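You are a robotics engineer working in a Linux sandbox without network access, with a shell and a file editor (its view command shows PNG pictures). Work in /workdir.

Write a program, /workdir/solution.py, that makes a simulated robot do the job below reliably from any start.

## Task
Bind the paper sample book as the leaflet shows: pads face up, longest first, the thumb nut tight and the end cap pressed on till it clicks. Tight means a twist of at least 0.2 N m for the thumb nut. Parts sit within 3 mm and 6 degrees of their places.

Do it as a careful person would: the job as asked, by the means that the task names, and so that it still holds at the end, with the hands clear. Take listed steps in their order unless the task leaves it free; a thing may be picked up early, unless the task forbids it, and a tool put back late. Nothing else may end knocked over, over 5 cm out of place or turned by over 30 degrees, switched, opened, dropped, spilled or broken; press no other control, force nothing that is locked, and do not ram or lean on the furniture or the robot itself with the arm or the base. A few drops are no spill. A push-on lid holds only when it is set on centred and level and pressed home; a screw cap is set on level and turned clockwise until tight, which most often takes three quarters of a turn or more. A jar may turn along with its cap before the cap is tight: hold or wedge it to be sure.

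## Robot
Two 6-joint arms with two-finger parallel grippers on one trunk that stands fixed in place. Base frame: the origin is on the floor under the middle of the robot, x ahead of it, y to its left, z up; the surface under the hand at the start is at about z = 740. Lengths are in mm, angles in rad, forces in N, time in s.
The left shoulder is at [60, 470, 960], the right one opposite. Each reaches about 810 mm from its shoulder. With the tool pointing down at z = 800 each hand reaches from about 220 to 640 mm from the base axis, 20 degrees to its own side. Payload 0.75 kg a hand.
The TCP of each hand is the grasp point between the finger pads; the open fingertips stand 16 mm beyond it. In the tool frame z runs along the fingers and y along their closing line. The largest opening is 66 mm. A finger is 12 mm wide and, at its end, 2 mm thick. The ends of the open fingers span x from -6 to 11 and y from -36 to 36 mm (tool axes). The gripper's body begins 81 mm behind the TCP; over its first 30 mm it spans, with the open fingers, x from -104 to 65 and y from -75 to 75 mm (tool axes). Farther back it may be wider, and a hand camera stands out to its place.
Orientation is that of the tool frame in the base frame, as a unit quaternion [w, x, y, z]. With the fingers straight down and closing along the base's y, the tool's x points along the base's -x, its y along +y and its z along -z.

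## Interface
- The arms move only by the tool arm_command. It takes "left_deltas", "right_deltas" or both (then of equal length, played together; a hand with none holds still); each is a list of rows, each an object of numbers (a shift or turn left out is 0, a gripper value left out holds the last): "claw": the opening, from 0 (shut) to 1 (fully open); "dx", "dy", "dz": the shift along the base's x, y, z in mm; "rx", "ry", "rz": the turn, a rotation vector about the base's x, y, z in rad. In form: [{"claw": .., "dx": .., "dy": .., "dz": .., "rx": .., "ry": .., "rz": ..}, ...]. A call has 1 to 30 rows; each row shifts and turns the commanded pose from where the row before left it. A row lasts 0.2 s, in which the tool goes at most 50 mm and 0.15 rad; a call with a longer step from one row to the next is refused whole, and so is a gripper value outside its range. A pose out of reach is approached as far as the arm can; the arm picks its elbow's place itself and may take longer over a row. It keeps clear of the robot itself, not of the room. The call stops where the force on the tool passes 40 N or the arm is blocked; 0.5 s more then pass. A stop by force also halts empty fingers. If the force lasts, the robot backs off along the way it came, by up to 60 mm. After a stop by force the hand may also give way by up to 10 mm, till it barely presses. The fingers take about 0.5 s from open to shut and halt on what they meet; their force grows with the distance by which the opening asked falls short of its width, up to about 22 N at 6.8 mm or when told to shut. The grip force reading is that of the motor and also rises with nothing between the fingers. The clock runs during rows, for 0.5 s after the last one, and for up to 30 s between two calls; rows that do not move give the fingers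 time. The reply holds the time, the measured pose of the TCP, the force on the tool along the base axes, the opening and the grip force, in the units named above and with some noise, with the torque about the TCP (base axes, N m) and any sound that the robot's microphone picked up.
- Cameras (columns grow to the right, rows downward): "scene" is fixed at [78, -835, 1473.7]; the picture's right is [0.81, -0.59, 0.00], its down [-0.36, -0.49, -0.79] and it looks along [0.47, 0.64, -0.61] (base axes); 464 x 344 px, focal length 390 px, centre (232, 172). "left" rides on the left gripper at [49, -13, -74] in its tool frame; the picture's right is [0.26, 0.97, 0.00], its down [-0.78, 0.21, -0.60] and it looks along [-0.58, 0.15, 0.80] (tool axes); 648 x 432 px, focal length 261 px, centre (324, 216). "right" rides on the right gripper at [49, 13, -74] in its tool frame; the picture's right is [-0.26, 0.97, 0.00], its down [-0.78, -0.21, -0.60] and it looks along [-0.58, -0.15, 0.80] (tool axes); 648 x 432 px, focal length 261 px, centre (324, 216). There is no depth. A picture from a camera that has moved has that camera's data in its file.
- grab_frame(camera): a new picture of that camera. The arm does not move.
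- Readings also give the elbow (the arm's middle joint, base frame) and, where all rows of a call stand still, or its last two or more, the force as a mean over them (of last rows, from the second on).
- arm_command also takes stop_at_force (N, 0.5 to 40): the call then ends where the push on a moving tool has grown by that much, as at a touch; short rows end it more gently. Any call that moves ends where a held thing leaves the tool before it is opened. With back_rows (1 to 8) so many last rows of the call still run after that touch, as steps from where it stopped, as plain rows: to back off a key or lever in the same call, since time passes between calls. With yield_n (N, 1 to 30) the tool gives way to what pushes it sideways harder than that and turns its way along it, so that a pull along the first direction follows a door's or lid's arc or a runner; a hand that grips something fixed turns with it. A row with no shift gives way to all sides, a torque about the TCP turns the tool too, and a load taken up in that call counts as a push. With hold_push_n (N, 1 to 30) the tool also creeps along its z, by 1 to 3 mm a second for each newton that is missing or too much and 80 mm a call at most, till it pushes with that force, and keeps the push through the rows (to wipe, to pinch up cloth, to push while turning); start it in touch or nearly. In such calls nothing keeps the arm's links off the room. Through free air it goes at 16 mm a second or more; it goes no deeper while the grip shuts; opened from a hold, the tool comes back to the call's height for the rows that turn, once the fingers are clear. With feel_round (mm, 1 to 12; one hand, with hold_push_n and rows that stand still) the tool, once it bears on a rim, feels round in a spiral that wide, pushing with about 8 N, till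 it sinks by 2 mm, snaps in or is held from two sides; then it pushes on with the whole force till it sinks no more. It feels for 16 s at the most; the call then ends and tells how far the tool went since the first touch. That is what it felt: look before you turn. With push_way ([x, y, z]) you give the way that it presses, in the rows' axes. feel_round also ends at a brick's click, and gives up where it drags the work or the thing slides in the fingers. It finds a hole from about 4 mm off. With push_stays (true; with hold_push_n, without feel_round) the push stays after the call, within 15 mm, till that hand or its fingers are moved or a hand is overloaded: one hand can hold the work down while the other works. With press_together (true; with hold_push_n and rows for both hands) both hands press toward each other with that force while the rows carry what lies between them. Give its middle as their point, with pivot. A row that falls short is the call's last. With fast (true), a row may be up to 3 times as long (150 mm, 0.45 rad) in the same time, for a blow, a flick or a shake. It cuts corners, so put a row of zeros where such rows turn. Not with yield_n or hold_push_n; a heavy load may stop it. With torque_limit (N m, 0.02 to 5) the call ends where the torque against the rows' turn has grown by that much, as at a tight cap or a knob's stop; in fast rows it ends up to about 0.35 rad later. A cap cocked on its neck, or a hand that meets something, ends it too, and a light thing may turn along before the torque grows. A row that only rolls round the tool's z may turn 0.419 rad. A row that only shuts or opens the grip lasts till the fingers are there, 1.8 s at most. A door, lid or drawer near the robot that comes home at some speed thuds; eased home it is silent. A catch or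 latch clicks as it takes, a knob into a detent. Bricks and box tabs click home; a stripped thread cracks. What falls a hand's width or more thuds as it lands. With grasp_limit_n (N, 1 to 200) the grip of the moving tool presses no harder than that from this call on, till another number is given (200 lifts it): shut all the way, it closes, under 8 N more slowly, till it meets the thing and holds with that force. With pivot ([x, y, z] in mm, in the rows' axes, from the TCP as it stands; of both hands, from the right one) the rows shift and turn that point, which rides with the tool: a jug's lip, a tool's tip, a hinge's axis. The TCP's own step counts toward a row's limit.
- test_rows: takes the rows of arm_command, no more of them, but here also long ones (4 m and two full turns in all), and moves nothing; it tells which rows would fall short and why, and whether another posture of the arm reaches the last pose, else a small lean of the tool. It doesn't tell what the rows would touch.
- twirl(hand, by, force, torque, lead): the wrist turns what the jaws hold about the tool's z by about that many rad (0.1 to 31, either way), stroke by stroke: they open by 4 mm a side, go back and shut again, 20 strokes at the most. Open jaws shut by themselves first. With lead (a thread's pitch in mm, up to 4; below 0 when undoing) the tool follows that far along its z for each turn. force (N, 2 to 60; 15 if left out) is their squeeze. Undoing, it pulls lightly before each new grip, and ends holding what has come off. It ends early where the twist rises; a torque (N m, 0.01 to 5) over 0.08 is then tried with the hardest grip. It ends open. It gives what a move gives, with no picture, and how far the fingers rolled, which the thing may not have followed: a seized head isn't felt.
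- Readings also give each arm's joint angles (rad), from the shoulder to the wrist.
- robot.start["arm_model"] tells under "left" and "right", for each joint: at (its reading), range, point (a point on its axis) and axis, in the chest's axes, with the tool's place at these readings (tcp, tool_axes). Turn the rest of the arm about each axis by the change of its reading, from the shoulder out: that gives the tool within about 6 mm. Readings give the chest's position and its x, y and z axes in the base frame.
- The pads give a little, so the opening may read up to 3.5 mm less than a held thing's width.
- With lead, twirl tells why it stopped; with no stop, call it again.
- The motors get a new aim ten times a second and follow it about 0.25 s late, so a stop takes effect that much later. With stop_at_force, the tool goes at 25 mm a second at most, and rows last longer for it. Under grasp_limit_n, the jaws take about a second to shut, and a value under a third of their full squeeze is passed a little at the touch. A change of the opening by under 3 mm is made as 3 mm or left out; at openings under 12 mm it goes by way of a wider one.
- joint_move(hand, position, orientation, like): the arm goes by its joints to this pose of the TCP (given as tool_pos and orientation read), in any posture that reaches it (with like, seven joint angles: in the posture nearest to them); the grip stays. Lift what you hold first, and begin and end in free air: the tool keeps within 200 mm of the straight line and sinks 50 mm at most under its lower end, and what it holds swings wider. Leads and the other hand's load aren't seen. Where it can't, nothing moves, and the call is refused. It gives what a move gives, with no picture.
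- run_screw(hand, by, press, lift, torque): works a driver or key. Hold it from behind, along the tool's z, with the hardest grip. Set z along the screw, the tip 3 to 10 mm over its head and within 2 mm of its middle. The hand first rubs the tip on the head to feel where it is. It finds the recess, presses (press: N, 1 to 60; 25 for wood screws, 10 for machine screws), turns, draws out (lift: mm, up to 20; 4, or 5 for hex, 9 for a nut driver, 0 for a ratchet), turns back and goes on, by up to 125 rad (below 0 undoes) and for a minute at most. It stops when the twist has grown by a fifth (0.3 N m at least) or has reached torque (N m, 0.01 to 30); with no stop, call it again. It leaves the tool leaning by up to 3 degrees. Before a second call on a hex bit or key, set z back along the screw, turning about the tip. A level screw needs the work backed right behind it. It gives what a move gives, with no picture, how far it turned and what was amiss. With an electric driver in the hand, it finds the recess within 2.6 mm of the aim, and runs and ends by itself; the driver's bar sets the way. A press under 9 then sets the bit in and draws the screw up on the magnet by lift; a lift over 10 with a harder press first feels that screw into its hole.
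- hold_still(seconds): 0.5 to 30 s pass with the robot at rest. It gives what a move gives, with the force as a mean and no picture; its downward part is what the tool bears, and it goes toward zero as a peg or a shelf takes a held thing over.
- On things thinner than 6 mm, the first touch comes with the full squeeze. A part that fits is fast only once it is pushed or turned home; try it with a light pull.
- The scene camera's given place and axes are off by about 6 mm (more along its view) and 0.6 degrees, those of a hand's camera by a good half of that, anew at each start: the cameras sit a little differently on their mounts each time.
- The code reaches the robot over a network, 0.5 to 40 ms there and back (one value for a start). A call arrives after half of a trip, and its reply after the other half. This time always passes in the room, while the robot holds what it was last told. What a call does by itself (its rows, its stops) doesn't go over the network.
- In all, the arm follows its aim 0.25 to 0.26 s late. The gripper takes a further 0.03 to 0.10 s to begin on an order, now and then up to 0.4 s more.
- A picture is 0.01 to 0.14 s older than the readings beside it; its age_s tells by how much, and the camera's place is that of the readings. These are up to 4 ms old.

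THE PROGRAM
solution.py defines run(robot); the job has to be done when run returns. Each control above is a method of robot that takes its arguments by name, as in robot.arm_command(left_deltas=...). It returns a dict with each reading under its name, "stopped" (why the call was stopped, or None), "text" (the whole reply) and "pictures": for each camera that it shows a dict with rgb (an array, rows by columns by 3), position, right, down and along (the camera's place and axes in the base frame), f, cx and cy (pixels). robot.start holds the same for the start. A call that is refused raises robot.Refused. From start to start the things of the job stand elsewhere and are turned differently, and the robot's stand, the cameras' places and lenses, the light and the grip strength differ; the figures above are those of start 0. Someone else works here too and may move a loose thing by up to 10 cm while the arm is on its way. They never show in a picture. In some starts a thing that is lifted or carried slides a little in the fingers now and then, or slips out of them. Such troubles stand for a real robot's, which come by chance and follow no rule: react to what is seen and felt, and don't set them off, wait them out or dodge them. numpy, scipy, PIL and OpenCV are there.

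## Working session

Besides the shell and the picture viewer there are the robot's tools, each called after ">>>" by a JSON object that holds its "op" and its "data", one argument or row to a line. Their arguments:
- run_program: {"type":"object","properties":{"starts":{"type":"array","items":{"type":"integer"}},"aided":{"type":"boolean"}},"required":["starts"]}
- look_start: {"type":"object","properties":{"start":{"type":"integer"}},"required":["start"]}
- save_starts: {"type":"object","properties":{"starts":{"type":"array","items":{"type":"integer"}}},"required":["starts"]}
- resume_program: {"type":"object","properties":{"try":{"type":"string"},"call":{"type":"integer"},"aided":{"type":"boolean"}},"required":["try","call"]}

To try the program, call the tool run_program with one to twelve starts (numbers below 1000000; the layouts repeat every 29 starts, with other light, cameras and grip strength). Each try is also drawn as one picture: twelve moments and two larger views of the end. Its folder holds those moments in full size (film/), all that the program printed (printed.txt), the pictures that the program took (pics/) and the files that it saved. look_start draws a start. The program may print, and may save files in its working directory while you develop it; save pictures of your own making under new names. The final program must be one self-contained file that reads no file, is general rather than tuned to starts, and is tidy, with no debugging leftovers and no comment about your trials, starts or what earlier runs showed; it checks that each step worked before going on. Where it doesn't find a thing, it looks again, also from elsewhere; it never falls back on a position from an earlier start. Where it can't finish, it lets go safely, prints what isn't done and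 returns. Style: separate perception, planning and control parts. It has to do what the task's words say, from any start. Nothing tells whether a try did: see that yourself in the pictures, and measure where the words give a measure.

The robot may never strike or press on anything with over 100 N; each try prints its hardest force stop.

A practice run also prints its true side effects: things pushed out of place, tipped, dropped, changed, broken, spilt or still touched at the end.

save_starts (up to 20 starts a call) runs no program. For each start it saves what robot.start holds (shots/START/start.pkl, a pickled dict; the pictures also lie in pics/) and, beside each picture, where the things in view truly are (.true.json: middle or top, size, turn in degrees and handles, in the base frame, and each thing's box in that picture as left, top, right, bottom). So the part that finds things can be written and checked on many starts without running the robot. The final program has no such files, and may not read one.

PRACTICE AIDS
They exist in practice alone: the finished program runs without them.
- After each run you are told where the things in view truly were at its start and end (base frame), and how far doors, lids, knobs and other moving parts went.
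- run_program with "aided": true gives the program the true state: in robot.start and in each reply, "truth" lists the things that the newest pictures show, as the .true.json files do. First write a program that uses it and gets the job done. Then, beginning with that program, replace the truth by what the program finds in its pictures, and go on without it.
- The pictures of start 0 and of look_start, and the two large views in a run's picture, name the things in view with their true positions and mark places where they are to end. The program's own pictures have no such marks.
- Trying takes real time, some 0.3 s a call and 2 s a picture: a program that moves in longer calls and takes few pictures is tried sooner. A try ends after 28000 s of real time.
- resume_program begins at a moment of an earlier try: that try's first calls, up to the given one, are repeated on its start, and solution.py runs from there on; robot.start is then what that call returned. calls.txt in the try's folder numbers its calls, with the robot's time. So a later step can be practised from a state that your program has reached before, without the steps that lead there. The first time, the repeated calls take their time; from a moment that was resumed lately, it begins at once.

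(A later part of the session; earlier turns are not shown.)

```bash
cd /workdir; cat src/p10_geometry.py src/p20_things.py
```

```text
"""Binds the paper sample book: pads, cover and clamp plate on the posts, then nut and end cap."""

import copy
from contextlib import suppress
from dataclasses import dataclass, replace
from itertools import product

import cv2
import numpy as np
from scipy.spatial.transform import Rotation

# =============================================================================
# Geometry.  Lengths in mm, angles in rad, poses as 4 x 4 matrices.
# =============================================================================

UP = np.array([0.0, 0.0, 1.0])


def rotation(vector):
    return cv2.Rodrigues(np.array(vector, float))[0]


def pose(turn=None, place=(0.0, 0.0, 0.0)):
    T = np.eye(4)
    if turn is not None:
        T[:3, :3] = turn
    T[:3, 3] = place
    return T


def shift(x=0.0, y=0.0, z=0.0):
    return pose(None, (x, y, z))


def spin(axis, angle):
    """Turn(s) about coordinate axis 0, 1 or 2; angle may be an array."""
    angle = np.asarray(angle, float)
    T = np.zeros(angle.shape + (4, 4))
    i, j = (axis + 1) % 3, (axis + 2) % 3
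    T[..., axis, axis] = T[..., 3, 3] = 1.0
    T[..., i, i] = T[..., j, j] = np.cos(angle)
    T[..., j, i] = np.sin(angle)
    T[..., i, j] = -T[..., j, i]
    return T


def level(x, y, z, yaw):
    return shift(x, y, z) @ spin(2, yaw)


def from_axes(axes, place):
    """Pose from three axes that are only nearly orthonormal."""
    u, _, vt = np.linalg.svd(np.transpose(axes))
    return pose(u @ vt, place)


def inverse(T):
    out = np.zeros_like(T)
    R = np.swapaxes(T[..., :3, :3], -1, -2)
    out[..., :3, :3] = R
    out[..., :3, 3] = -(R @ T[..., :3, 3:])[..., 0]
    out[..., 3, 3] = 1.0
    return out


def carry(T, points):
    return points @ T[:3, :3].T + T[:3, 3]


def heading(T):
    return np.arctan2(T[..., 1, 0], T[..., 0, 0])


def slope(T):
    """Angle between a pose's z axis and the vertical."""
    return float(np.arccos(np.clip(T[2, 2], -1.0, 1.0)))


def wrap(angle):
    return (angle + np.pi) % (2 * np.pi) - np.pi


def length(v):
    return np.linalg.norm(v, axis=-1)


def unit(v):
    return v / np.maximum(length(v), 1e-9)[..., None]


def difference(A, B):
    """Shift and rotation vector, in the base's axes, that take pose B to pose A."""
    turn = Rotation.from_matrix(A[:3, :3] @ B[:3, :3].T).as_rotvec()
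    return np.r_[A[:3, 3] - B[:3, 3], turn]


def nudged(T, step):
    """Inverse of difference: pose T shifted and turned in the base's axes."""
    return pose(rotation(step[3:]) @ T[:3, :3], T[:3, 3] + step[:3])


def blend(A, B, share):
    return nudged(A, difference(B, A) * share)


class Chain:
    """Kinematics of one arm: waist, shoulder, elbow and a roll-pitch-roll wrist.

    Joint angles are those of the right arm; the left arm's readings are mirrored into them.
    """

    JOINTS = [0, 1, 3, 4, 5, 6]
    AXES = (2, 1, 1, 2, 1, 2)

    def __init__(self, model, chest):
        points = np.array(model["point"])[self.JOINTS] + chest[2] * UP
        mirror = np.sign(model["axis"][0][2])
        self.signs = np.array([mirror, 1, 1, mirror, 1, mirror])
        self.limits = np.array(model["range"])[self.JOINTS]
        self.zero = np.zeros(6)
        self.barred = []  # postures that the arm has failed to get to
        self.base = shift(*points[1])
        upper = points[2] - points[1]
        self.upper = length(upper)
        self.fore = length(points[4] - points[2])
        self.hand = shift(z=length(model["tcp"] + chest[2] * UP - points[4]))
        at = self.angles(model["at"])
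        self.crook = np.arctan2(upper[0] * np.cos(at[0]) + upper[1] * np.sin(at[0]), upper[2]) - at[1]

    def angles(self, reading):
        return np.array(reading)[self.JOINTS] * self.signs

    def reading(self, q):
        return np.insert(q * self.signs, 2, 0.0).tolist()

    def corrected(self, errors):
        """This arm with errors in its joints' zeros, its base, its links and its hand."""
        other = copy.copy(self)
        other.zero = errors[:6]
        other.base = nudged(self.base, errors[6:12])
        other.upper, other.fore = self.upper + errors[12], self.fore + errors[13]
        other.hand = self.hand @ nudged(np.eye(4), errors[14:20] + errors[20:26])
        return other

    def frames(self, q):
        """Frames of the six joints and of the tool."""
        links = [np.eye(4)] * 6
        links[2] = shift(self.upper * np.sin(self.crook), 0.0, self.upper * np.cos(self.crook))
        links[3] = shift(z=self.fore)
        T, out = self.base, []
        for link, axis, angle in zip(links, self.AXES, q + self.zero):
            T = T @ link @ spin(axis, angle)
            out.append(T)
        return out + [T @ self.hand]

    def tool(self, q):
        return self.frames(q)[-1]

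    def jacobian(self, q):
        frames = self.frames(q)
        axes = np.array([F[:3, k] for F, k in zip(frames, self.AXES)])
        levers = frames[-1][:3, 3] - np.array([F[:3, 3] for F in frames[:6]])
        return np.vstack([np.cross(axes, levers).T, axes.T])

    def solve(self, T):
        """Elbow-up joint angles for tool pose(s) T, and how much reach (mm) is left over."""
        T = inverse(self.base) @ T @ inverse(self.hand)
        wrist = T[..., :3, 3]
        a, b = self.upper, self.fore
        span = np.clip(length(wrist), 50.0, a + b - 0.01)
        bend = np.arccos((span * span - a * a - b * b) / (2 * a * b))
        lift = np.arctan2(b * np.sin(bend), a + b * np.cos(bend))
        waist = np.arctan2(wrist[..., 1], wrist[..., 0])
        shoulder = np.arctan2(length(wrist[..., :2]), wrist[..., 2]) - lift - self.crook
        elbow = bend + self.crook
        W = inverse(spin(2, waist) @ spin(1, shoulder + elbow)) @ T
        q = np.stack([waist, shoulder, elbow, np.arctan2(W[..., 1, 2], W[..., 0, 2]),
                      np.arccos(np.clip(W[..., 2, 2], -1, 1)), np.arctan2(W[..., 2, 1], -W[..., 2, 0])], axis=-1)
        return wrap(q - self.zero), a + b - length(wrist)


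# =============================================================================
# The things of the job, as the leaflet shows them.  A part's frame lies on its
# underside at its first hole, with x toward its far end.  The stand's frame
# lies on its base at the tall post, so a bound part is just raised from there.
# =============================================================================

TABLE = 740.0
REST = TABLE + 12.0
POST_PITCH = 28.0
BASE = 14.0
TALL_POST = 100.0
SHORT_POST = 73.0
WORK_AREA = np.array([[212.0, -760.0], [810.0, 540.0]])


@dataclass(frozen=True)
class Colour:
    """Log ratios red/green and green/blue and a range of brightness, all relative to the table's."""
    red: float
    yellow: float
    spread: float
    darkest: float = 0.15
    lightest: float = 4.0
    also: tuple = ()  # other looks of the same stuff

    def likeness(self, rgb, tint=0.0):
        """How like this colour the pixels are, 0 to 1; a tint from coloured things nearby may be allowed for."""
        red, green, blue = np.moveaxis(rgb + 0.024, -1, 0)
        light = (red + green + blue) / 3
        spread = self.spread + tint * (1.0 + 1.0 / light)
        off = np.hypot(np.log(red / green) - self.red, np.log(green / blue) - self.yellow) / spread
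        like = 1.0 / (1.0 + off ** 4 + (self.darkest / light) ** 8 + (light / self.lightest) ** 8)
        return np.max([like] + [look.likeness(rgb) for look in self.also], axis=0)


BLACK = Colour(0.0, 0.0, 0.25, 0.0, 0.5)
CHARCOAL = Colour(0.0, 0.0, 0.25, 0.07, 0.5)
BRASS = Colour(0.26, 1.05, 0.28, 0.1, also=(Colour(0.1, 0.6, 0.45, 1.05), Colour(0.19, 0.52, 0.11, 0.2)))  # glinting, dull
TURNED_BRASS = Colour(0.27, 1.4, 0.3, 0.08, also=(BRASS, Colour(0.2, 0.6, 0.16, 0.1), Colour(0.0, 0.5, 0.25, 0.7)))
STEEL = Colour(0.0, 0.0, 0.2, 0.1)
WOOD = Colour(0.24, 0.3, 0.12, 0.12)
BARE = Colour(0.0, 0.0, 0.06, 0.42)


class Solid:
    """An upright prism on the x axis: a box, or a rod where no width is given."""

    def __init__(self, colour, back, front, bottom, top, width=None, bevel=0.0, knurl=0.0, trust=1.0):
        self.colour, self.round, self.bevel, self.knurl = colour, width is None, bevel, knurl
        half = (front - back if self.round else width) / 2
        self.low, self.high = np.array([back, -half, bottom]), np.array([front, half, top])
        self.middle = (self.low + self.high) / 2
        if self.round:
            self.normals = circle(int(np.clip(4 * half, 16, 53)))
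            self.rim = self.middle * [1, 1, 0] + half * self.normals
            self.weights = np.full(len(self.rim), trust)
        else:
            corners = np.array([[back, -half, 0], [front, -half, 0], [front, half, 0], [back, half, 0]])
            sides = [np.linspace(a, b, int(length(b - a) / 3) + 4)[1:-1] for a, b in zip(corners, np.roll(corners, -1, 0))]
            self.rim = np.vstack(sides)
            counts = np.array([len(side) for side in sides])
            self.normals = np.repeat([[0.0, -1, 0], [1, 0, 0], [0, 1, 0], [-1, 0, 0]], counts, axis=0)
            self.weights = trust * np.repeat(np.minimum(1.0, 18.0 / counts), counts)  # a side's samples share errors

    def skin(self):
        """Points that stand for it as an obstacle: its top, and the axis of a tall one."""
        axis = np.linspace(self.middle * [1, 1, 0], self.middle * [1, 1, 0] + self.high[2] * UP, 12)
        if self.round:
            return np.vstack([self.rim[::2] + self.high[2] * UP, axis])
        xs, ys = (np.linspace(a, b, int((b - a) / 9) + 2) for a, b in zip(self.low[:2], self.high[:2]))
        return np.array(list(product(xs, ys, [self.high[2]])))

    def hull(self):
        top = self.rim + self.high[2] * UP
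        return np.vstack([self.rim + self.low[2] * UP, top - self.bevel * UP, top - self.bevel * self.normals])

    def outside(self, points):
        """How far points lie outside this solid's box."""
        return np.maximum(self.low - points, points - self.high).max(axis=-1)

    def hides(self, eye, points):
        """Which points lie behind or in this solid's box, seen from the eye."""
        way = points - eye
        way = np.where(np.abs(way) < 1e-6, 1e-6, way)
        a, b = (self.low - eye) / way, (self.high - eye) / way
        enter, leave = np.minimum(a, b).max(axis=1), np.maximum(a, b).min(axis=1)
        return (enter < leave) & (enter < 1.0 - 1.0 / length(way)) & (leave > 0.0)


def circle(count):
    angles = np.arange(count) * 2 * np.pi / count
    return np.c_[np.cos(angles), np.sin(angles), np.zeros(count)]


@dataclass
class Emblem:
    """What marks one face of a part: a bend in brightness across three rows of points, at one of several places."""
    rows: np.ndarray  # place, row, point, coordinate
    least: float
    on_top: bool


@dataclass(eq=False)
class Thing:
    name: str
    solids: list
    holes: tuple = ()
    bore: float = 3.45
    emblem: Emblem = None
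    blind: bool = False  # its hole is open only at the underside

    @property
    def labelled(self):
        return self.emblem is not None and self.emblem.on_top

    @property
    def body(self):
        return self.solids[0]

    @property
    def is_stand(self):
        return self.name == STAND.name

    @property
    def size(self):
        return self.body.high - self.body.low

    def twin(self, T, like):
        """Of the poses in which a round or symmetric thing looks as at T, the one nearest to another."""
        turn = heading(inverse(T) @ like)
        if not self.body.round:
            turn = np.pi * np.round(turn / np.pi)
        return T @ shift(self.body.middle[0]) @ spin(2, turn) @ shift(-self.body.middle[0])

    def turned_over(self, T):
        return T @ shift(z=self.size[2]) @ spin(0, np.pi)

    def hull(self):
        return np.vstack([solid.hull() for solid in self.solids])

    def face(self, eye):
        """Points on the plain part of the face that it shows to an eye."""
        body = self.body
        z = np.clip(eye[2], body.low[2] + 1.0, body.high[2] - 1.0)
        if body.round:
            return 0.6 * body.rim + z * UP
        xs = np.arange(body.low[0] + 4.0, body.high[0] - (14.0 if self.labelled else 3.0), 6.0)
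        return np.array([[x, y * body.high[1], z] for x in xs for y in (-0.85, -0.5, 0.5, 0.85)])

    def mouths(self, eye):
        """The middles of the holes that an eye looks into."""
        steep = unit(eye - self.body.middle)[2]
        shown = steep < -0.3 or steep > 0.3 and not self.blind
        return [np.array([x, 0.0, self.body.high[2] * (steep > 0.0)]) for x in self.holes if shown]

    def stances(self):
        """Turns about its middle into the ways in which it may lie after a fall, the right way first."""
        if self.body.round:
            tilts = (np.pi / 2, 2.43) if self.body.bevel else (np.pi / 2,)
            turns = [np.eye(4), spin(0, np.pi)] + [spin(2, k * np.pi / 6) @ spin(1, tilt) for tilt in tilts for k in range(12)]
        else:
            turns = [np.eye(4)] + [spin(axis, angle) for axis in (0, 1) for angle in (0.35, -0.35, 0.8, -0.8)]
        turns = [shift(*self.body.middle) @ turn @ shift(*-self.body.middle) for turn in turns]
        return [shift(z=-carry(turn, self.hull())[:, 2].min()) @ turn for turn in turns]


def slab(name, colour, long, width=48.0, thick=7.0, contrast=0.07):
    """A part with two holes; one with a contrast has lettering across the far end of its upper face."""
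    end = long - 14.0
    rows = np.array([[[(end - x0 - x, y0 + y, 0.0) for y in range(0, 20, 2)] for x in (0.0, 5.0, 10.0)]
                     for x0 in (3.5, 5.5) for y0 in (-16, -2)])
    lettering = Emblem(rows, contrast, True) if contrast else None
    return Thing(name, [Solid(colour, -14.0, end, 0.0, thick, width)], (0.0, POST_PITCH), emblem=lettering)


STAND = Thing("stand", [Solid(BLACK, -24.9, 165.4, -BASE, 0.0, 69.7, bevel=0.5),
                        Solid(STEEL, -3.0, 3.0, 0.0, TALL_POST, bevel=0.1),
                        Solid(STEEL, POST_PITCH - 3.0, POST_PITCH + 3.0, 0.0, SHORT_POST, bevel=0.1)])
PLATE = slab("clamp plate", BRASS, 56.0, 26.0, 6.0, contrast=None)
SLABS = [slab("white pad", Colour(-0.018, -0.064, 0.037, 0.5), 168.0),
         slab("pink pad", Colour(0.28, -0.18, 0.13), 157.0),
         slab("yellow pad", Colour(0.01, 0.64, 0.17), 146.0),
         slab("blue pad", Colour(-0.24, -0.28, 0.15), 135.0),
         slab("green pad", Colour(-0.32, 0.32, 0.14), 124.0),
         slab("orange pad", Colour(0.40, 0.64, 0.17), 113.0),
         slab("purple pad", Colour(0.21, -0.44, 0.14), 102.0),
         slab("cream pad", Colour(0.05, 0.155, 0.07, 0.5), 91.0),
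         slab("red pad", Colour(0.89, 0.04, 0.25, 0.1), 80.0),
         slab("cover board", BLACK, 70.0, thick=5.0, contrast=0.2),
         PLATE]
BOSS = Emblem(np.array([[(radius + step) * arc for step in (-1.5, 0.0, 1.5)]
                        for radius in (6.5, 7.5, 8.5, 9.5) for arc in np.split(circle(36), 12)]), 0.17, False)
NUT = Thing("thumb nut", [Solid(TURNED_BRASS, -13.25, 13.25, 4.5, 14.0, knurl=0.4),
                          Solid(TURNED_BRASS, -7.25, 7.25, 0.0, 4.5)], (0.0,), bore=3.0, emblem=BOSS)
CAP = Thing("end cap", [Solid(CHARCOAL, -7.5, 7.5, 0.0, 16.0, bevel=3.0)], (0.0,), bore=3.0, blind=True)
POST = Thing("post", [Solid(STEEL, -3.0, 3.0, 0.0, 26.0)])  # the piece by which the stand is dragged
PARTS = SLABS + [NUT, CAP]
THINGS = [STAND] + PARTS
SEATS = dict(zip(SLABS + [NUT], np.cumsum([0.0] + [part.size[2] for part in SLABS])))
SEATS[CAP] = TALL_POST - 9.0
THREAD_START = SEATS[NUT] + 6.0  # the nut slides down the post this far
LOAD = len(STAND.solids)  # which of a loaded stand's solids is the uppermost part


def in_place(part, T):
    """Whether a pad, the cover or the plate at a pose in the stand's frame lies on its seat."""
    seat = shift(z=SEATS[part])
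    miss = difference(part.twin(T, seat) if part is PLATE else T, seat)
    return length(miss[:2]) < 2.5 and abs(miss[2]) < 3.0 and length(miss[3:]) < 0.08


def loaded_stand(top):
    """The stand as it looks with a part uppermost; that part has some play on the posts."""
    (back, _, _), (front, half, thick) = top.body.low, top.body.high
    solid = Solid(top.body.colour, back, front, SEATS[top], SEATS[top] + thick, 2 * half, trust=0.15)
    return Thing(STAND.name, STAND.solids + [solid])
```

```bash
cd /workdir; cat src/p30_perception.py
```

```text
# =============================================================================
# Perception: pictures of the hand cameras, and things fitted to their edges.
# =============================================================================

# Silhouette of a finger in the tool frame (y counts outward from the jaw's face):
# start, end, outward direction and number of samples of each straight piece.
FINGER_OUTLINE = [((7.65, 2.2, 15.8), (16.6, 21.0, -28.0), (1.0, 0.0, 0.0), 24),
                  ((6.5, 0.08, 15.5), (0.0, -0.07, 15.2), (0.0, -1.0, 0.2), 6),
                  ((-2.2, 0.08, 14.5), (-22.2, 5.65, -40.56), (-1.0, 0.0, 0.0), 24)]
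FINGERTIP = np.array([2.5, 0.0, 15.5])
OVEREXPOSED = 251.0
EDGE_NOISE = 0.7  # px, with room for errors that neighbouring samples share
LEGIBLE = 6.0  # px across the rows in which lettering is looked for, from which on it cannot be missed
OUTLINE, FOOT, CREASE, HOLE = range(4)


@dataclass
class Edges:
    """Samples of a thing's edges in its own frame."""
    points: np.ndarray
    tangents: np.ndarray
    outward: np.ndarray
    kinds: np.ndarray
    solids: np.ndarray
    weights: np.ndarray

    @staticmethod
    def joined(pieces):
        def column(k, shape):
            return np.concatenate([np.broadcast_to(p[k], (len(p[0]),) + shape) for p in pieces])
        return Edges(*(column(k, (3,) if k < 3 else ()) for k in range(6)))

    @property
    def outline(self):
        return (self.kinds <= FOOT) & ((self.solids == 0) | (self.solids == LOAD))

    def only(self, which):
        return Edges(*(column[which] for column in vars(self).values()))


def edges_of(thing, eye, focal):
    """The edges that a thing shows to an eye, which is given in the thing's frame."""
    pieces = []
    for k, solid in enumerate(thing.solids):
        normals, tangents = solid.normals, np.cross(UP, solid.normals)
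        beside = solid.low[2] < eye[2] < solid.high[2]
        for z, way in ((solid.high[2], UP), (solid.low[2], -UP)):
            if k > 0 and (solid.middle - thing.body.middle) @ way < 0.0:
                continue  # this end is joined to the body
            rim = solid.rim + z * UP
            facing = ((eye - rim) * normals).sum(axis=1)
            side_pixels = (solid.high[2] - solid.low[2]) * facing * focal / ((eye - rim) ** 2).sum(axis=1)
            far, near, wide = facing <= 0, facing > 0, (side_pixels > 3.5) & (solid.bevel == 0.0)
            shown = (eye[2] - z) * way[2] > 0.0
            if way[2] > 0.0:
                inner = ((eye - rim) * (normals + UP)).sum(axis=1) * facing > 0.0  # which edge of the bevel stands out
                rim -= solid.bevel * np.where(inner[:, None], normals, UP)
            if shown:
                pieces += [(rim[far], tangents[far], normals[far], OUTLINE, k, solid.weights[far]),
                           (rim[wide], tangents[wide], normals[wide], CREASE, k, 0.5 * solid.weights[wide])]
            else:
                kind, trust = (OUTLINE, 1.0) if beside else (FOOT, 0.2)
                pieces.append((rim[near], tangents[near], way, kind, k, trust * solid.weights[near]))
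        if solid.round:
            heights = np.arange(solid.low[2] + 1.5, solid.high[2] - solid.bevel, 2.5)
            for sign in (1.0, -1.0):
                side = sign * unit(np.cross(UP, eye - solid.middle))
                flank = solid.middle * [1, 1, 0] + solid.high[1] * side + heights[:, None] * UP
                pieces.append((flank, UP, side, OUTLINE, k, min(1.0, 15.0 / len(flank))))
    ring = circle(16)
    pieces += [(thing.bore * ring + mouth, np.cross(UP, ring), -ring, HOLE, 0, 1.0) for mouth in thing.mouths(eye)]
    edges = Edges.joined(pieces)
    lettering = thing.labelled & (edges.points[:, 0] > thing.body.high[0] - 1.0) & (edges.kinds == CREASE)
    return edges.only(~lettering & ((edges.solids == 0) | ~thing.body.hides(eye, edges.points)))


def finger_edges(opening):
    pieces = []
    for mirror in (np.array([1.0, 1.0, 1.0]), np.array([1.0, -1.0, 1.0])):
        for start, end, outward, count in FINGER_OUTLINE:
            points = np.linspace(start, end, count + 4)[2:-2] + [0.0, opening / 2, 0.0]
            pieces.append((points * mirror, unit(np.subtract(end, start)) * mirror, outward * mirror, OUTLINE, 0, 1.0))
    return Edges.joined(pieces)


class View:
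    """What a hand camera at a given pose can see."""

    def __init__(self, shot, camera):
        self.camera = camera
        self.focal = shot["f"]
        self.centre = np.array([shot["cx"], shot["cy"]]) - 0.5
        self.clear = np.zeros(shot["rgb"].shape[:2], np.uint8)
        self.clear[4:-4, 4:-4] = 1

    @property
    def eye(self):
        return self.camera[:3, 3]

    def project(self, points):
        seen = carry(inverse(self.camera), points)
        return self.focal * seen[..., :2] / np.maximum(seen[..., 2:], 1.0) + self.centre

    def cast(self, pixels, z):
        """Where the pixels' rays meet the level z."""
        rays = np.c_[(pixels - self.centre) / self.focal, np.ones(len(pixels))] @ self.camera[:3, :3].T
        return self.eye + rays * ((z - self.eye[2]) / np.minimum(rays[:, 2:], -0.02))

    def mask_fingers(self, tool, opening):
        (tip, top, _, _), _, (corner, bottom, _, _) = FINGER_OUTLINE
        outline = np.array([np.add(top, 0.55 * np.subtract(top, tip)), tip, corner, bottom]) + [0.0, opening / 2, 0.0]
        hidden = np.zeros_like(self.clear)
        for mirror in (1.0, -1.0):
            pixels = self.project(carry(tool, outline * [1.0, mirror, 1.0]))
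            beyond = [pixels[-1] + [0, 500], pixels[0] + [0, 900]]
            cv2.fillPoly(hidden, [np.vstack([pixels, beyond]).round().astype(np.int32)], 1)
        self.clear &= 1 - cv2.dilate(hidden, np.ones((7, 7), np.uint8))

    def shows(self, points, others=()):
        """Which points are in the picture and not behind the fingers or other (thing, pose) pairs."""
        pixels = np.clip(self.project(points).round(), 0, np.array(self.clear.shape[::-1]) - 1).astype(int)
        shown = self.clear[pixels[:, 1], pixels[:, 0]] > 0
        for thing, T in others:
            own = inverse(T)
            for solid in thing.solids:
                shown &= ~solid.hides(carry(own, self.eye), carry(own, points))
        return shown

    def edges(self, thing, T, screens):
        """The edges of a thing at T that are in view, and their share of its outline."""
        edges = edges_of(thing, carry(inverse(T), self.eye), self.focal)
        shown = self.shows(carry(T, edges.points), screens(T))
        return edges.only(shown), shown[edges.outline].sum() / max(1, edges.outline.sum())

    def normals(self, edges, T):
        """The edges' pixels, and the outward normals there."""
        at = self.project(carry(T, edges.points))
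        across = unit(self.project(carry(T, edges.points + 0.2 * edges.tangents)) - at)[:, ::-1] * [1.0, -1.0]
        outward = self.project(carry(T, edges.points + 0.2 * edges.outward)) - at
        return at, across * np.sign((outward * across).sum(axis=1))[:, None]

    def sensitivity(self, points, normals, T):
        """How far edge points move along their normals in the picture as the pose T is nudged."""
        seen = carry(inverse(self.camera), points)
        depth = np.maximum(seen[:, 2:], 1.0)
        slopes = np.c_[normals, -(normals * seen[:, :2]).sum(axis=1, keepdims=True) / depth] * self.focal / depth
        slopes = slopes @ self.camera[:3, :3].T
        return np.c_[slopes, np.cross(points - T[:3, 3], slopes)]

    def doubt(self, thing, T, screens):
        """How poorly this view would place a level thing at T, or the stand's tall post's tip, in mm."""
        edges, share = self.edges(thing, T, screens)
        centre = T @ shift(z=TALL_POST * thing.is_stand)
        J = self.sensitivity(carry(T, edges.points), self.normals(edges, T)[1], centre)
        weights = edges.weights * np.where(edges.solids > 0, 0.3, 1.0) / EDGE_NOISE ** 2
        prior = np.diag(np.array([10.0, 10.0, 2.0, 0.015, 0.015, 0.001 if thing.body.round else 0.1]) ** -2.0)
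        spread = np.diag(np.linalg.inv(J.T @ (J * weights[:, None]) + prior))
        return np.sqrt(spread[:2].sum() + 0.1 * spread[2] + 30.0 ** 2 * spread[5]) + 0.5 * (1.0 - share) ** 2


class Picture(View):
    """A hand camera's picture, scaled so that the bare table reads 1 in each channel."""

    def __init__(self, shot, camera, white):
        super().__init__(shot, camera)
        self.raw = cv2.GaussianBlur(shot["rgb"].astype(np.float32), (0, 0), 0.6)
        self.bleached = (self.raw.max(axis=2) > OVEREXPOSED) & (self.raw.min(axis=2) < OVEREXPOSED)
        self.scale(white)

    def scale(self, white):
        """Scales by the table's raw colour; an overexposed channel is taken to be no darker than the others."""
        self.white, image = white, self.raw / white
        self.image = np.where(self.raw > OVEREXPOSED, image.max(axis=2, keepdims=True), image)

    def balance(self):
        """Scales the picture by the table's colour in it, where enough of that shows; gives that colour."""
        pixels = np.argwhere(self.clear[::4, ::4])[:, ::-1] * 4
        spots = self.cast(pixels, TABLE)[:, :2]
        pixels = pixels[((spots > WORK_AREA[0] + 50) & (spots < WORK_AREA[1] - 130)).all(axis=1)]
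        if self.eye[2] > TABLE + 260.0 and len(pixels) > 1500:
            colours = self.raw[pixels[:, 1], pixels[:, 0]]
            light, sound = colours.mean(axis=1), colours.max(axis=1) < OVEREXPOSED
            table = np.median(colours[light > 0.7 * np.percentile(light, 90)], axis=0)
            if table.max() > OVEREXPOSED and sound.sum() > 50:  # then only its shaded places tell its hue
                hue = np.median(colours[sound & (light >= np.percentile(light[sound], 85))], axis=0)
                table = hue * (table / hue).max()
            self.scale(table)
        return self.white

    def colours(self, pixels):
        grid = pixels.reshape(len(pixels), -1, 2).astype(np.float32)
        found = cv2.remap(self.image, grid, None, cv2.INTER_LINEAR, borderMode=cv2.BORDER_REPLICATE)
        return found.reshape(pixels.shape[:-1] + (3,))

    def fill(self, colour, pixels):
        """The share of some pixels that may well have a colour."""
        columns, rows = pixels.round().astype(int).T
        return colour.likeness(self.colours(pixels), 0.027 + 0.06 * self.bleached[rows, columns]).mean()

    def trace(self, edges, colours, T, reach):
        """Looks across each edge for a change of colour: normals, places along them, and which were found."""
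        at, across = self.normals(edges, T)
        steps = np.arange(-reach - 2.5, reach + 2.51, 0.5)
        line = at[:, None] + steps[:, None] * across[:, None]
        along = across[:, ::-1] * [1.0, -1.0] * np.where(edges.kinds == HOLE, 0.3, 1.0)[:, None]
        profile = sum(self.colours(line + k * along[:, None]) for k in (-1, 0, 1)) / 3
        like = np.zeros(profile.shape[:2])
        for k, colour in enumerate(colours):
            like[edges.solids == k] = colour.likeness(profile[edges.solids == k])
        change = length(profile[:, 2:] - profile[:, :-2])
        before, peak, after = change[:, 2:-4], change[:, 3:-3], change[:, 4:-2]
        inside, outside = like[:, :-8], like[:, 8:] * (edges.kinds <= FOOT)[:, None]
        steps = steps[4:-4]
        merit = (np.minimum(peak, 0.15) * ((peak >= before) & (peak > after)) * (0.05 + inside) * (1.0 - 0.7 * outside)
                 * np.exp(-0.5 * (steps / reach) ** 2))
        best = np.arange(len(at)), merit.argmax(axis=1)
        bend = np.minimum((before - 2 * peak + after)[best], -1e-6)
        offsets = steps[best[1]] + np.clip(0.25 * (before - after)[best] / bend, -0.25, 0.25)
        return across, (at * across).sum(axis=1) + offsets, (merit[best] > 0.004) & (peak[best] > 0.02)

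    def align(self, edges_at, colours, guess, prior, reaches, ragged=0.0):
        """Moves a pose, of which a guess and its information are given, till its edges lie on the picture's."""
        T = guess
        for reach in reaches:
            edges = edges_at(T)
            if len(edges.points) < 8:
                return None
            normals, places, found = self.trace(edges, colours, T, reach)
            for scale in np.maximum(0.35 + ragged, reach * np.array([0.4, 0.25, 0.15, 0.1])):
                points = carry(T, edges.points)
                misses = places - (self.project(points) * normals).sum(axis=1)
                J = self.sensitivity(points, normals, T)
                weights = found * edges.weights / (1.0 + (misses / scale) ** 2) / max(EDGE_NOISE, 2 * scale) ** 2
                information = J.T @ (J * weights[:, None])
                pull = J.T @ (weights * misses)
                step = np.linalg.solve(information + prior, pull - prior @ difference(T, guess))
                T = nudged(T, step)
        matched = found & (np.abs(misses) < np.where((edges.kinds == FOOT) | (edges.solids == LOAD), 1.9, 0.9) + ragged)
        return Sighting(T, information, pull - information @ step, edges, matched)

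    def fit(self, thing, guess, spread, screens, axes=np.eye(3)):
        """Fits a thing within a spread, in the given axes, of a guess; screens gives what may hide it at a pose."""
        slack = 1.5 * min(12.0, max(spread[:3])) + 0.4 * max(spread[3:]) * thing.size[0] * (not thing.body.round)
        scale = self.focal / length(guess[:3, 3] - self.eye)
        reach, ragged = np.clip(slack * scale, 3.0, 18.0), thing.body.knurl * scale
        reaches = [r for r in (reach, reach / 2, reach / 4) if r >= 3.0] + [2.0 + ragged] * 2
        colours = [solid.colour for solid in thing.solids]
        root = np.kron(np.eye(2), axes) / spread
        sighting = self.align(lambda T: self.edges(thing, T, screens)[0], colours, guess, root @ root.T, reaches, ragged)
        return sighting and self.judge(thing, sighting, screens)

    def judge(self, thing, sighting, screens):
        """Rates a fit by its outline, its colour, and its holes or posts."""
        body, edges, T = thing.body, sighting.edges, sighting.pose
        others, eye = screens(T), carry(inverse(T), self.eye)
        face = carry(T, thing.face(eye))
        face = face[np.all([self.shows(face + 2.5 * way, others) for way in circle(4)], axis=0)]
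        if edges.outline.sum() < 8 or len(face) < 3 * (not thing.is_stand):
            return None
        fill = self.fill(body.colour, self.project(face)) if len(face) > 2 else 1.0
        rim = edges.only(edges.outline & (edges.solids == 0))
        around = carry(T, rim.points) + 5.0 * self.normals(rim, T)[1] @ self.camera[:3, :2].T
        around = around[self.shows(around, others)]
        sighting.spill = body.colour.likeness(self.colours(self.project(around))).mean() if len(around) > 2 else 0.0
        sighting.share = self.edges(thing, T, screens)[1]
        matched, ends = sighting.matched[edges.outline], np.abs(edges.tangents[edges.outline, 1]) > 0.5
        sides = [matched[side].mean() for side in (ends, ~ends) if side.sum() >= 6 and not body.round]
        sighting.score = (matched.mean() + min(sides, default=matched.mean())) / 2 * min(1.0, fill / 0.8)
        marks = [sighting.matched[edges.solids > 0].mean()] if thing.is_stand and (edges.solids > 0).sum() >= 10 else []
        for load in thing.solids[LOAD:]:
            spots = carry(T, load.middle + (load.skin() - load.middle) * [0.7, 0.7, 1.0])
            spots = spots[self.shows(spots, others)]
            marks += [min(1.0, self.fill(load.colour, self.project(spots)) / 0.4)] if len(spots) > 5 else []
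        for mouth in thing.mouths(eye):
            spots = carry(T, np.vstack([1.5 * circle(4), 6.0 * circle(8)]) + mouth)
            if self.shows(spots[:4], others).all():
                colours = np.log(self.colours(self.project(spots)) + 0.03)
                marks.append(min(1.0, np.median(length(colours[:4] - np.median(colours[4:], axis=0))) / 0.6))
        sighting.marks = (sighting.score * (1.0 - sighting.spill)) ** 3 if thing.blind else min(marks, default=0.5 * body.round)
        sighting.side = self.side_check(thing, T, others) if thing.emblem else 0
        return sighting

    def side_check(self, thing, T, others):
        """Whether the face in view is the one that a thing at T shows: 1 if so, -1 if not, 0 if that can't be told."""
        emblem, body = thing.emblem, thing.body
        steep = unit(carry(inverse(T), self.eye) - body.middle)[2]
        rows = carry(T, emblem.rows + (body.high if steep > 0.0 else body.low)[2] * UP)
        rows = rows[self.shows(rows.reshape(-1, 3), others).reshape(len(rows), -1).all(axis=1)]
        if abs(steep) < 0.55 or len(rows) < len(emblem.rows) / 2:
            return 0
        pixels = self.project(rows)
        light = np.log(self.colours(pixels).mean(axis=-1) + 0.03).mean(axis=-1)
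        marked = np.abs(light @ [1.0, -2.0, 1.0]).max() > emblem.least
        if thing.labelled and not marked and length(pixels[:, 0] - pixels[:, 2]).min() < LEGIBLE:
            return 0
        return 1 if marked == ((steep > 0.0) == emblem.on_top) else -1

    def facing(self, thing, sighting, screens, fallen):
        """The sighting, turned over if it is of a lettered part that has fallen and shows its other face."""
        if fallen and sighting and thing.labelled and sighting.score > 0.55 and sighting.side < 0:
            return self.fit(thing, thing.turned_over(sighting.pose), [8.0] * 3 + [0.1] * 3, screens)
        return sighting

    def guesses(self, thing, body, purity):
        """Rough poses for a thing, from the patches that have the colour of one of its solids."""
        size = body.high - body.low
        z = TABLE + BASE if thing.is_stand else TABLE if body.round else (TABLE + REST) / 2
        mask = ((body.colour.likeness(cv2.blur(self.image, (3, 3)), 0.05 * self.bleached) > purity) & self.clear).astype(np.uint8)
        mask = cv2.morphologyEx(mask, cv2.MORPH_OPEN, np.ones((3, 3), np.uint8))
        for contour in cv2.findContours(mask, cv2.RETR_EXTERNAL, cv2.CHAIN_APPROX_NONE)[0]:
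            spots = self.cast(contour[:, 0], z + body.low[2] + 0.7 * size[2])[:, :2].astype(np.float32)
            centre, sides, angle = cv2.minAreaRect(spots)
            filled = cv2.contourArea(cv2.convexHull(spots)) / size[:2].prod()
            if not (0.22 < filled < 2.5 and (WORK_AREA[0] < centre).all() and (centre < WORK_AREA[1]).all()):
                continue
            for quarter in range(1 if body.round else 4):
                slack = size[:2] - (sides[::-1] if quarter % 2 else sides)
                if (slack < -10.0 - 0.25 * size[:2] - body.round * size[2]).any():
                    continue
                middle = level(*centre, z, np.radians(angle) + quarter * np.pi / 2)
                for dx, dy in product(*([0.0] if gap < 12.0 else [-gap / 2, gap / 2] for gap in slack)):
                    yield middle @ shift(dx - body.middle[0], dy)

    def search(self, thing, screens, share, fallen):
        """The best sure sighting of a thing, with that share of it in view, anywhere in the picture."""
        stances = thing.stances() if fallen else [np.eye(4)]
        spread = [14.0, 14.0, 20.0] + [0.2 if fallen or thing is PLATE else 0.05] * 2 + [0.08]
        if fallen and thing.body.round:
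            spread = [6.0, 6.0, 8.0, 0.02, 0.02, 0.2]
        for purity, body in product((0.5, 0.9, 0.2), thing.solids[:1] + thing.solids[LOAD:]):
            sure = []
            for guess in (place @ stance for place in self.guesses(thing, body, purity) for stance in stances):
                if self.edges(thing, guess, screens)[1] > share - 0.15:
                    sighting = self.facing(thing, self.fit(thing, guess, spread, screens), screens, fallen)
                    if sighting and sighting.sure and sighting.share > share and abs(sighting.pose[2, 3] - guess[2, 3]) < 45.0:
                        sure.append(sighting)
            if sure:
                return max(sure, key=lambda sighting: sighting.merit)
        return None

    def rails(self):
        """Points on the wooden rests in the picture."""
        wood = cv2.erode(((WOOD.likeness(cv2.blur(self.image, (3, 3))) > 0.5) & self.clear).astype(np.uint8), None)
        spots = self.cast(np.argwhere(wood[::2, ::2])[:, ::-1] * 2, REST - 1.0)
        return np.unique(np.round(spots / 3.0) * 3.0, axis=0) * [1, 1, 0] + REST * UP

    def fit_fingers(self, tool, opening):
        edges = finger_edges(opening)
        return self.align(lambda T: edges.only(self.shows(carry(T, edges.points))), [BLACK], tool,
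                          np.diag(np.repeat([3.0, 0.006], 3) ** -2.0), (45, 30, 15, 8, 4, 2, 2))


@dataclass
class Sighting:
    pose: np.ndarray
    information: np.ndarray  # what the edges alone tell about the pose
    pull: np.ndarray  # which way they would move it still
    edges: Edges
    matched: np.ndarray
    share: float = 0.0  # of its outline that is in view
    score: float = 0.0  # for its outline and its colour
    spill: float = 0.0  # how much of its colour there is outside it
    marks: float = 0.0  # for its holes or posts
    side: int = 0  # for which way up it is

    @property
    def merit(self):
        merit = self.score * (0.3 + 0.7 * self.marks) * (1.0 - self.spill) * (0.5 + 0.5 * self.matched.mean())
        return merit if self.side >= 0 else 0.4 * merit

    @property
    def fair(self):
        """Good enough for a thing that was expected there."""
        return self.score > 0.55 and self.share > 0.12

    @property
    def sure(self):
        return self.score * (1.0 - self.spill) > 0.55 and self.share > 0.3 and self.marks > 0.45


class Floor:
    """A map of where the table has been seen bare."""

    CELL = 4.0

    def __init__(self):
        xs, ys = (np.arange(a - 60.0, b, self.CELL) for a, b in WORK_AREA.T)
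        self.cells = np.stack(np.broadcast_arrays(xs[:, None], ys[None], TABLE), axis=-1)
        self.bare = np.zeros(self.cells.shape[:2], np.uint8)
        self.seen_from = np.full(self.bare.shape, 620.0)

    def note(self, picture):
        distance = length(self.cells - picture.eye)
        better = picture.shows(self.cells.reshape(-1, 3)).reshape(distance.shape) & (distance < self.seen_from)
        self.bare[better] = BARE.likeness(picture.colours(picture.project(self.cells)))[better] > 0.4
        self.seen_from[better] = distance[better]

    def index(self, points):
        cell = ((points[..., :2] - self.cells[0, 0, :2]) / self.CELL).round().astype(int)
        return tuple(np.clip(cell[..., k], 0, self.bare.shape[k] - 1) for k in (0, 1))

    def room(self, points, obstacles):
        """Distance from each point to the nearest place that is not bare or holds an obstacle."""
        free = cv2.medianBlur(self.bare, 3)
        free[self.index(obstacles)] = 0
        return self.CELL * cv2.distanceTransform(free, cv2.DIST_L2, 5)[self.index(points)]
```

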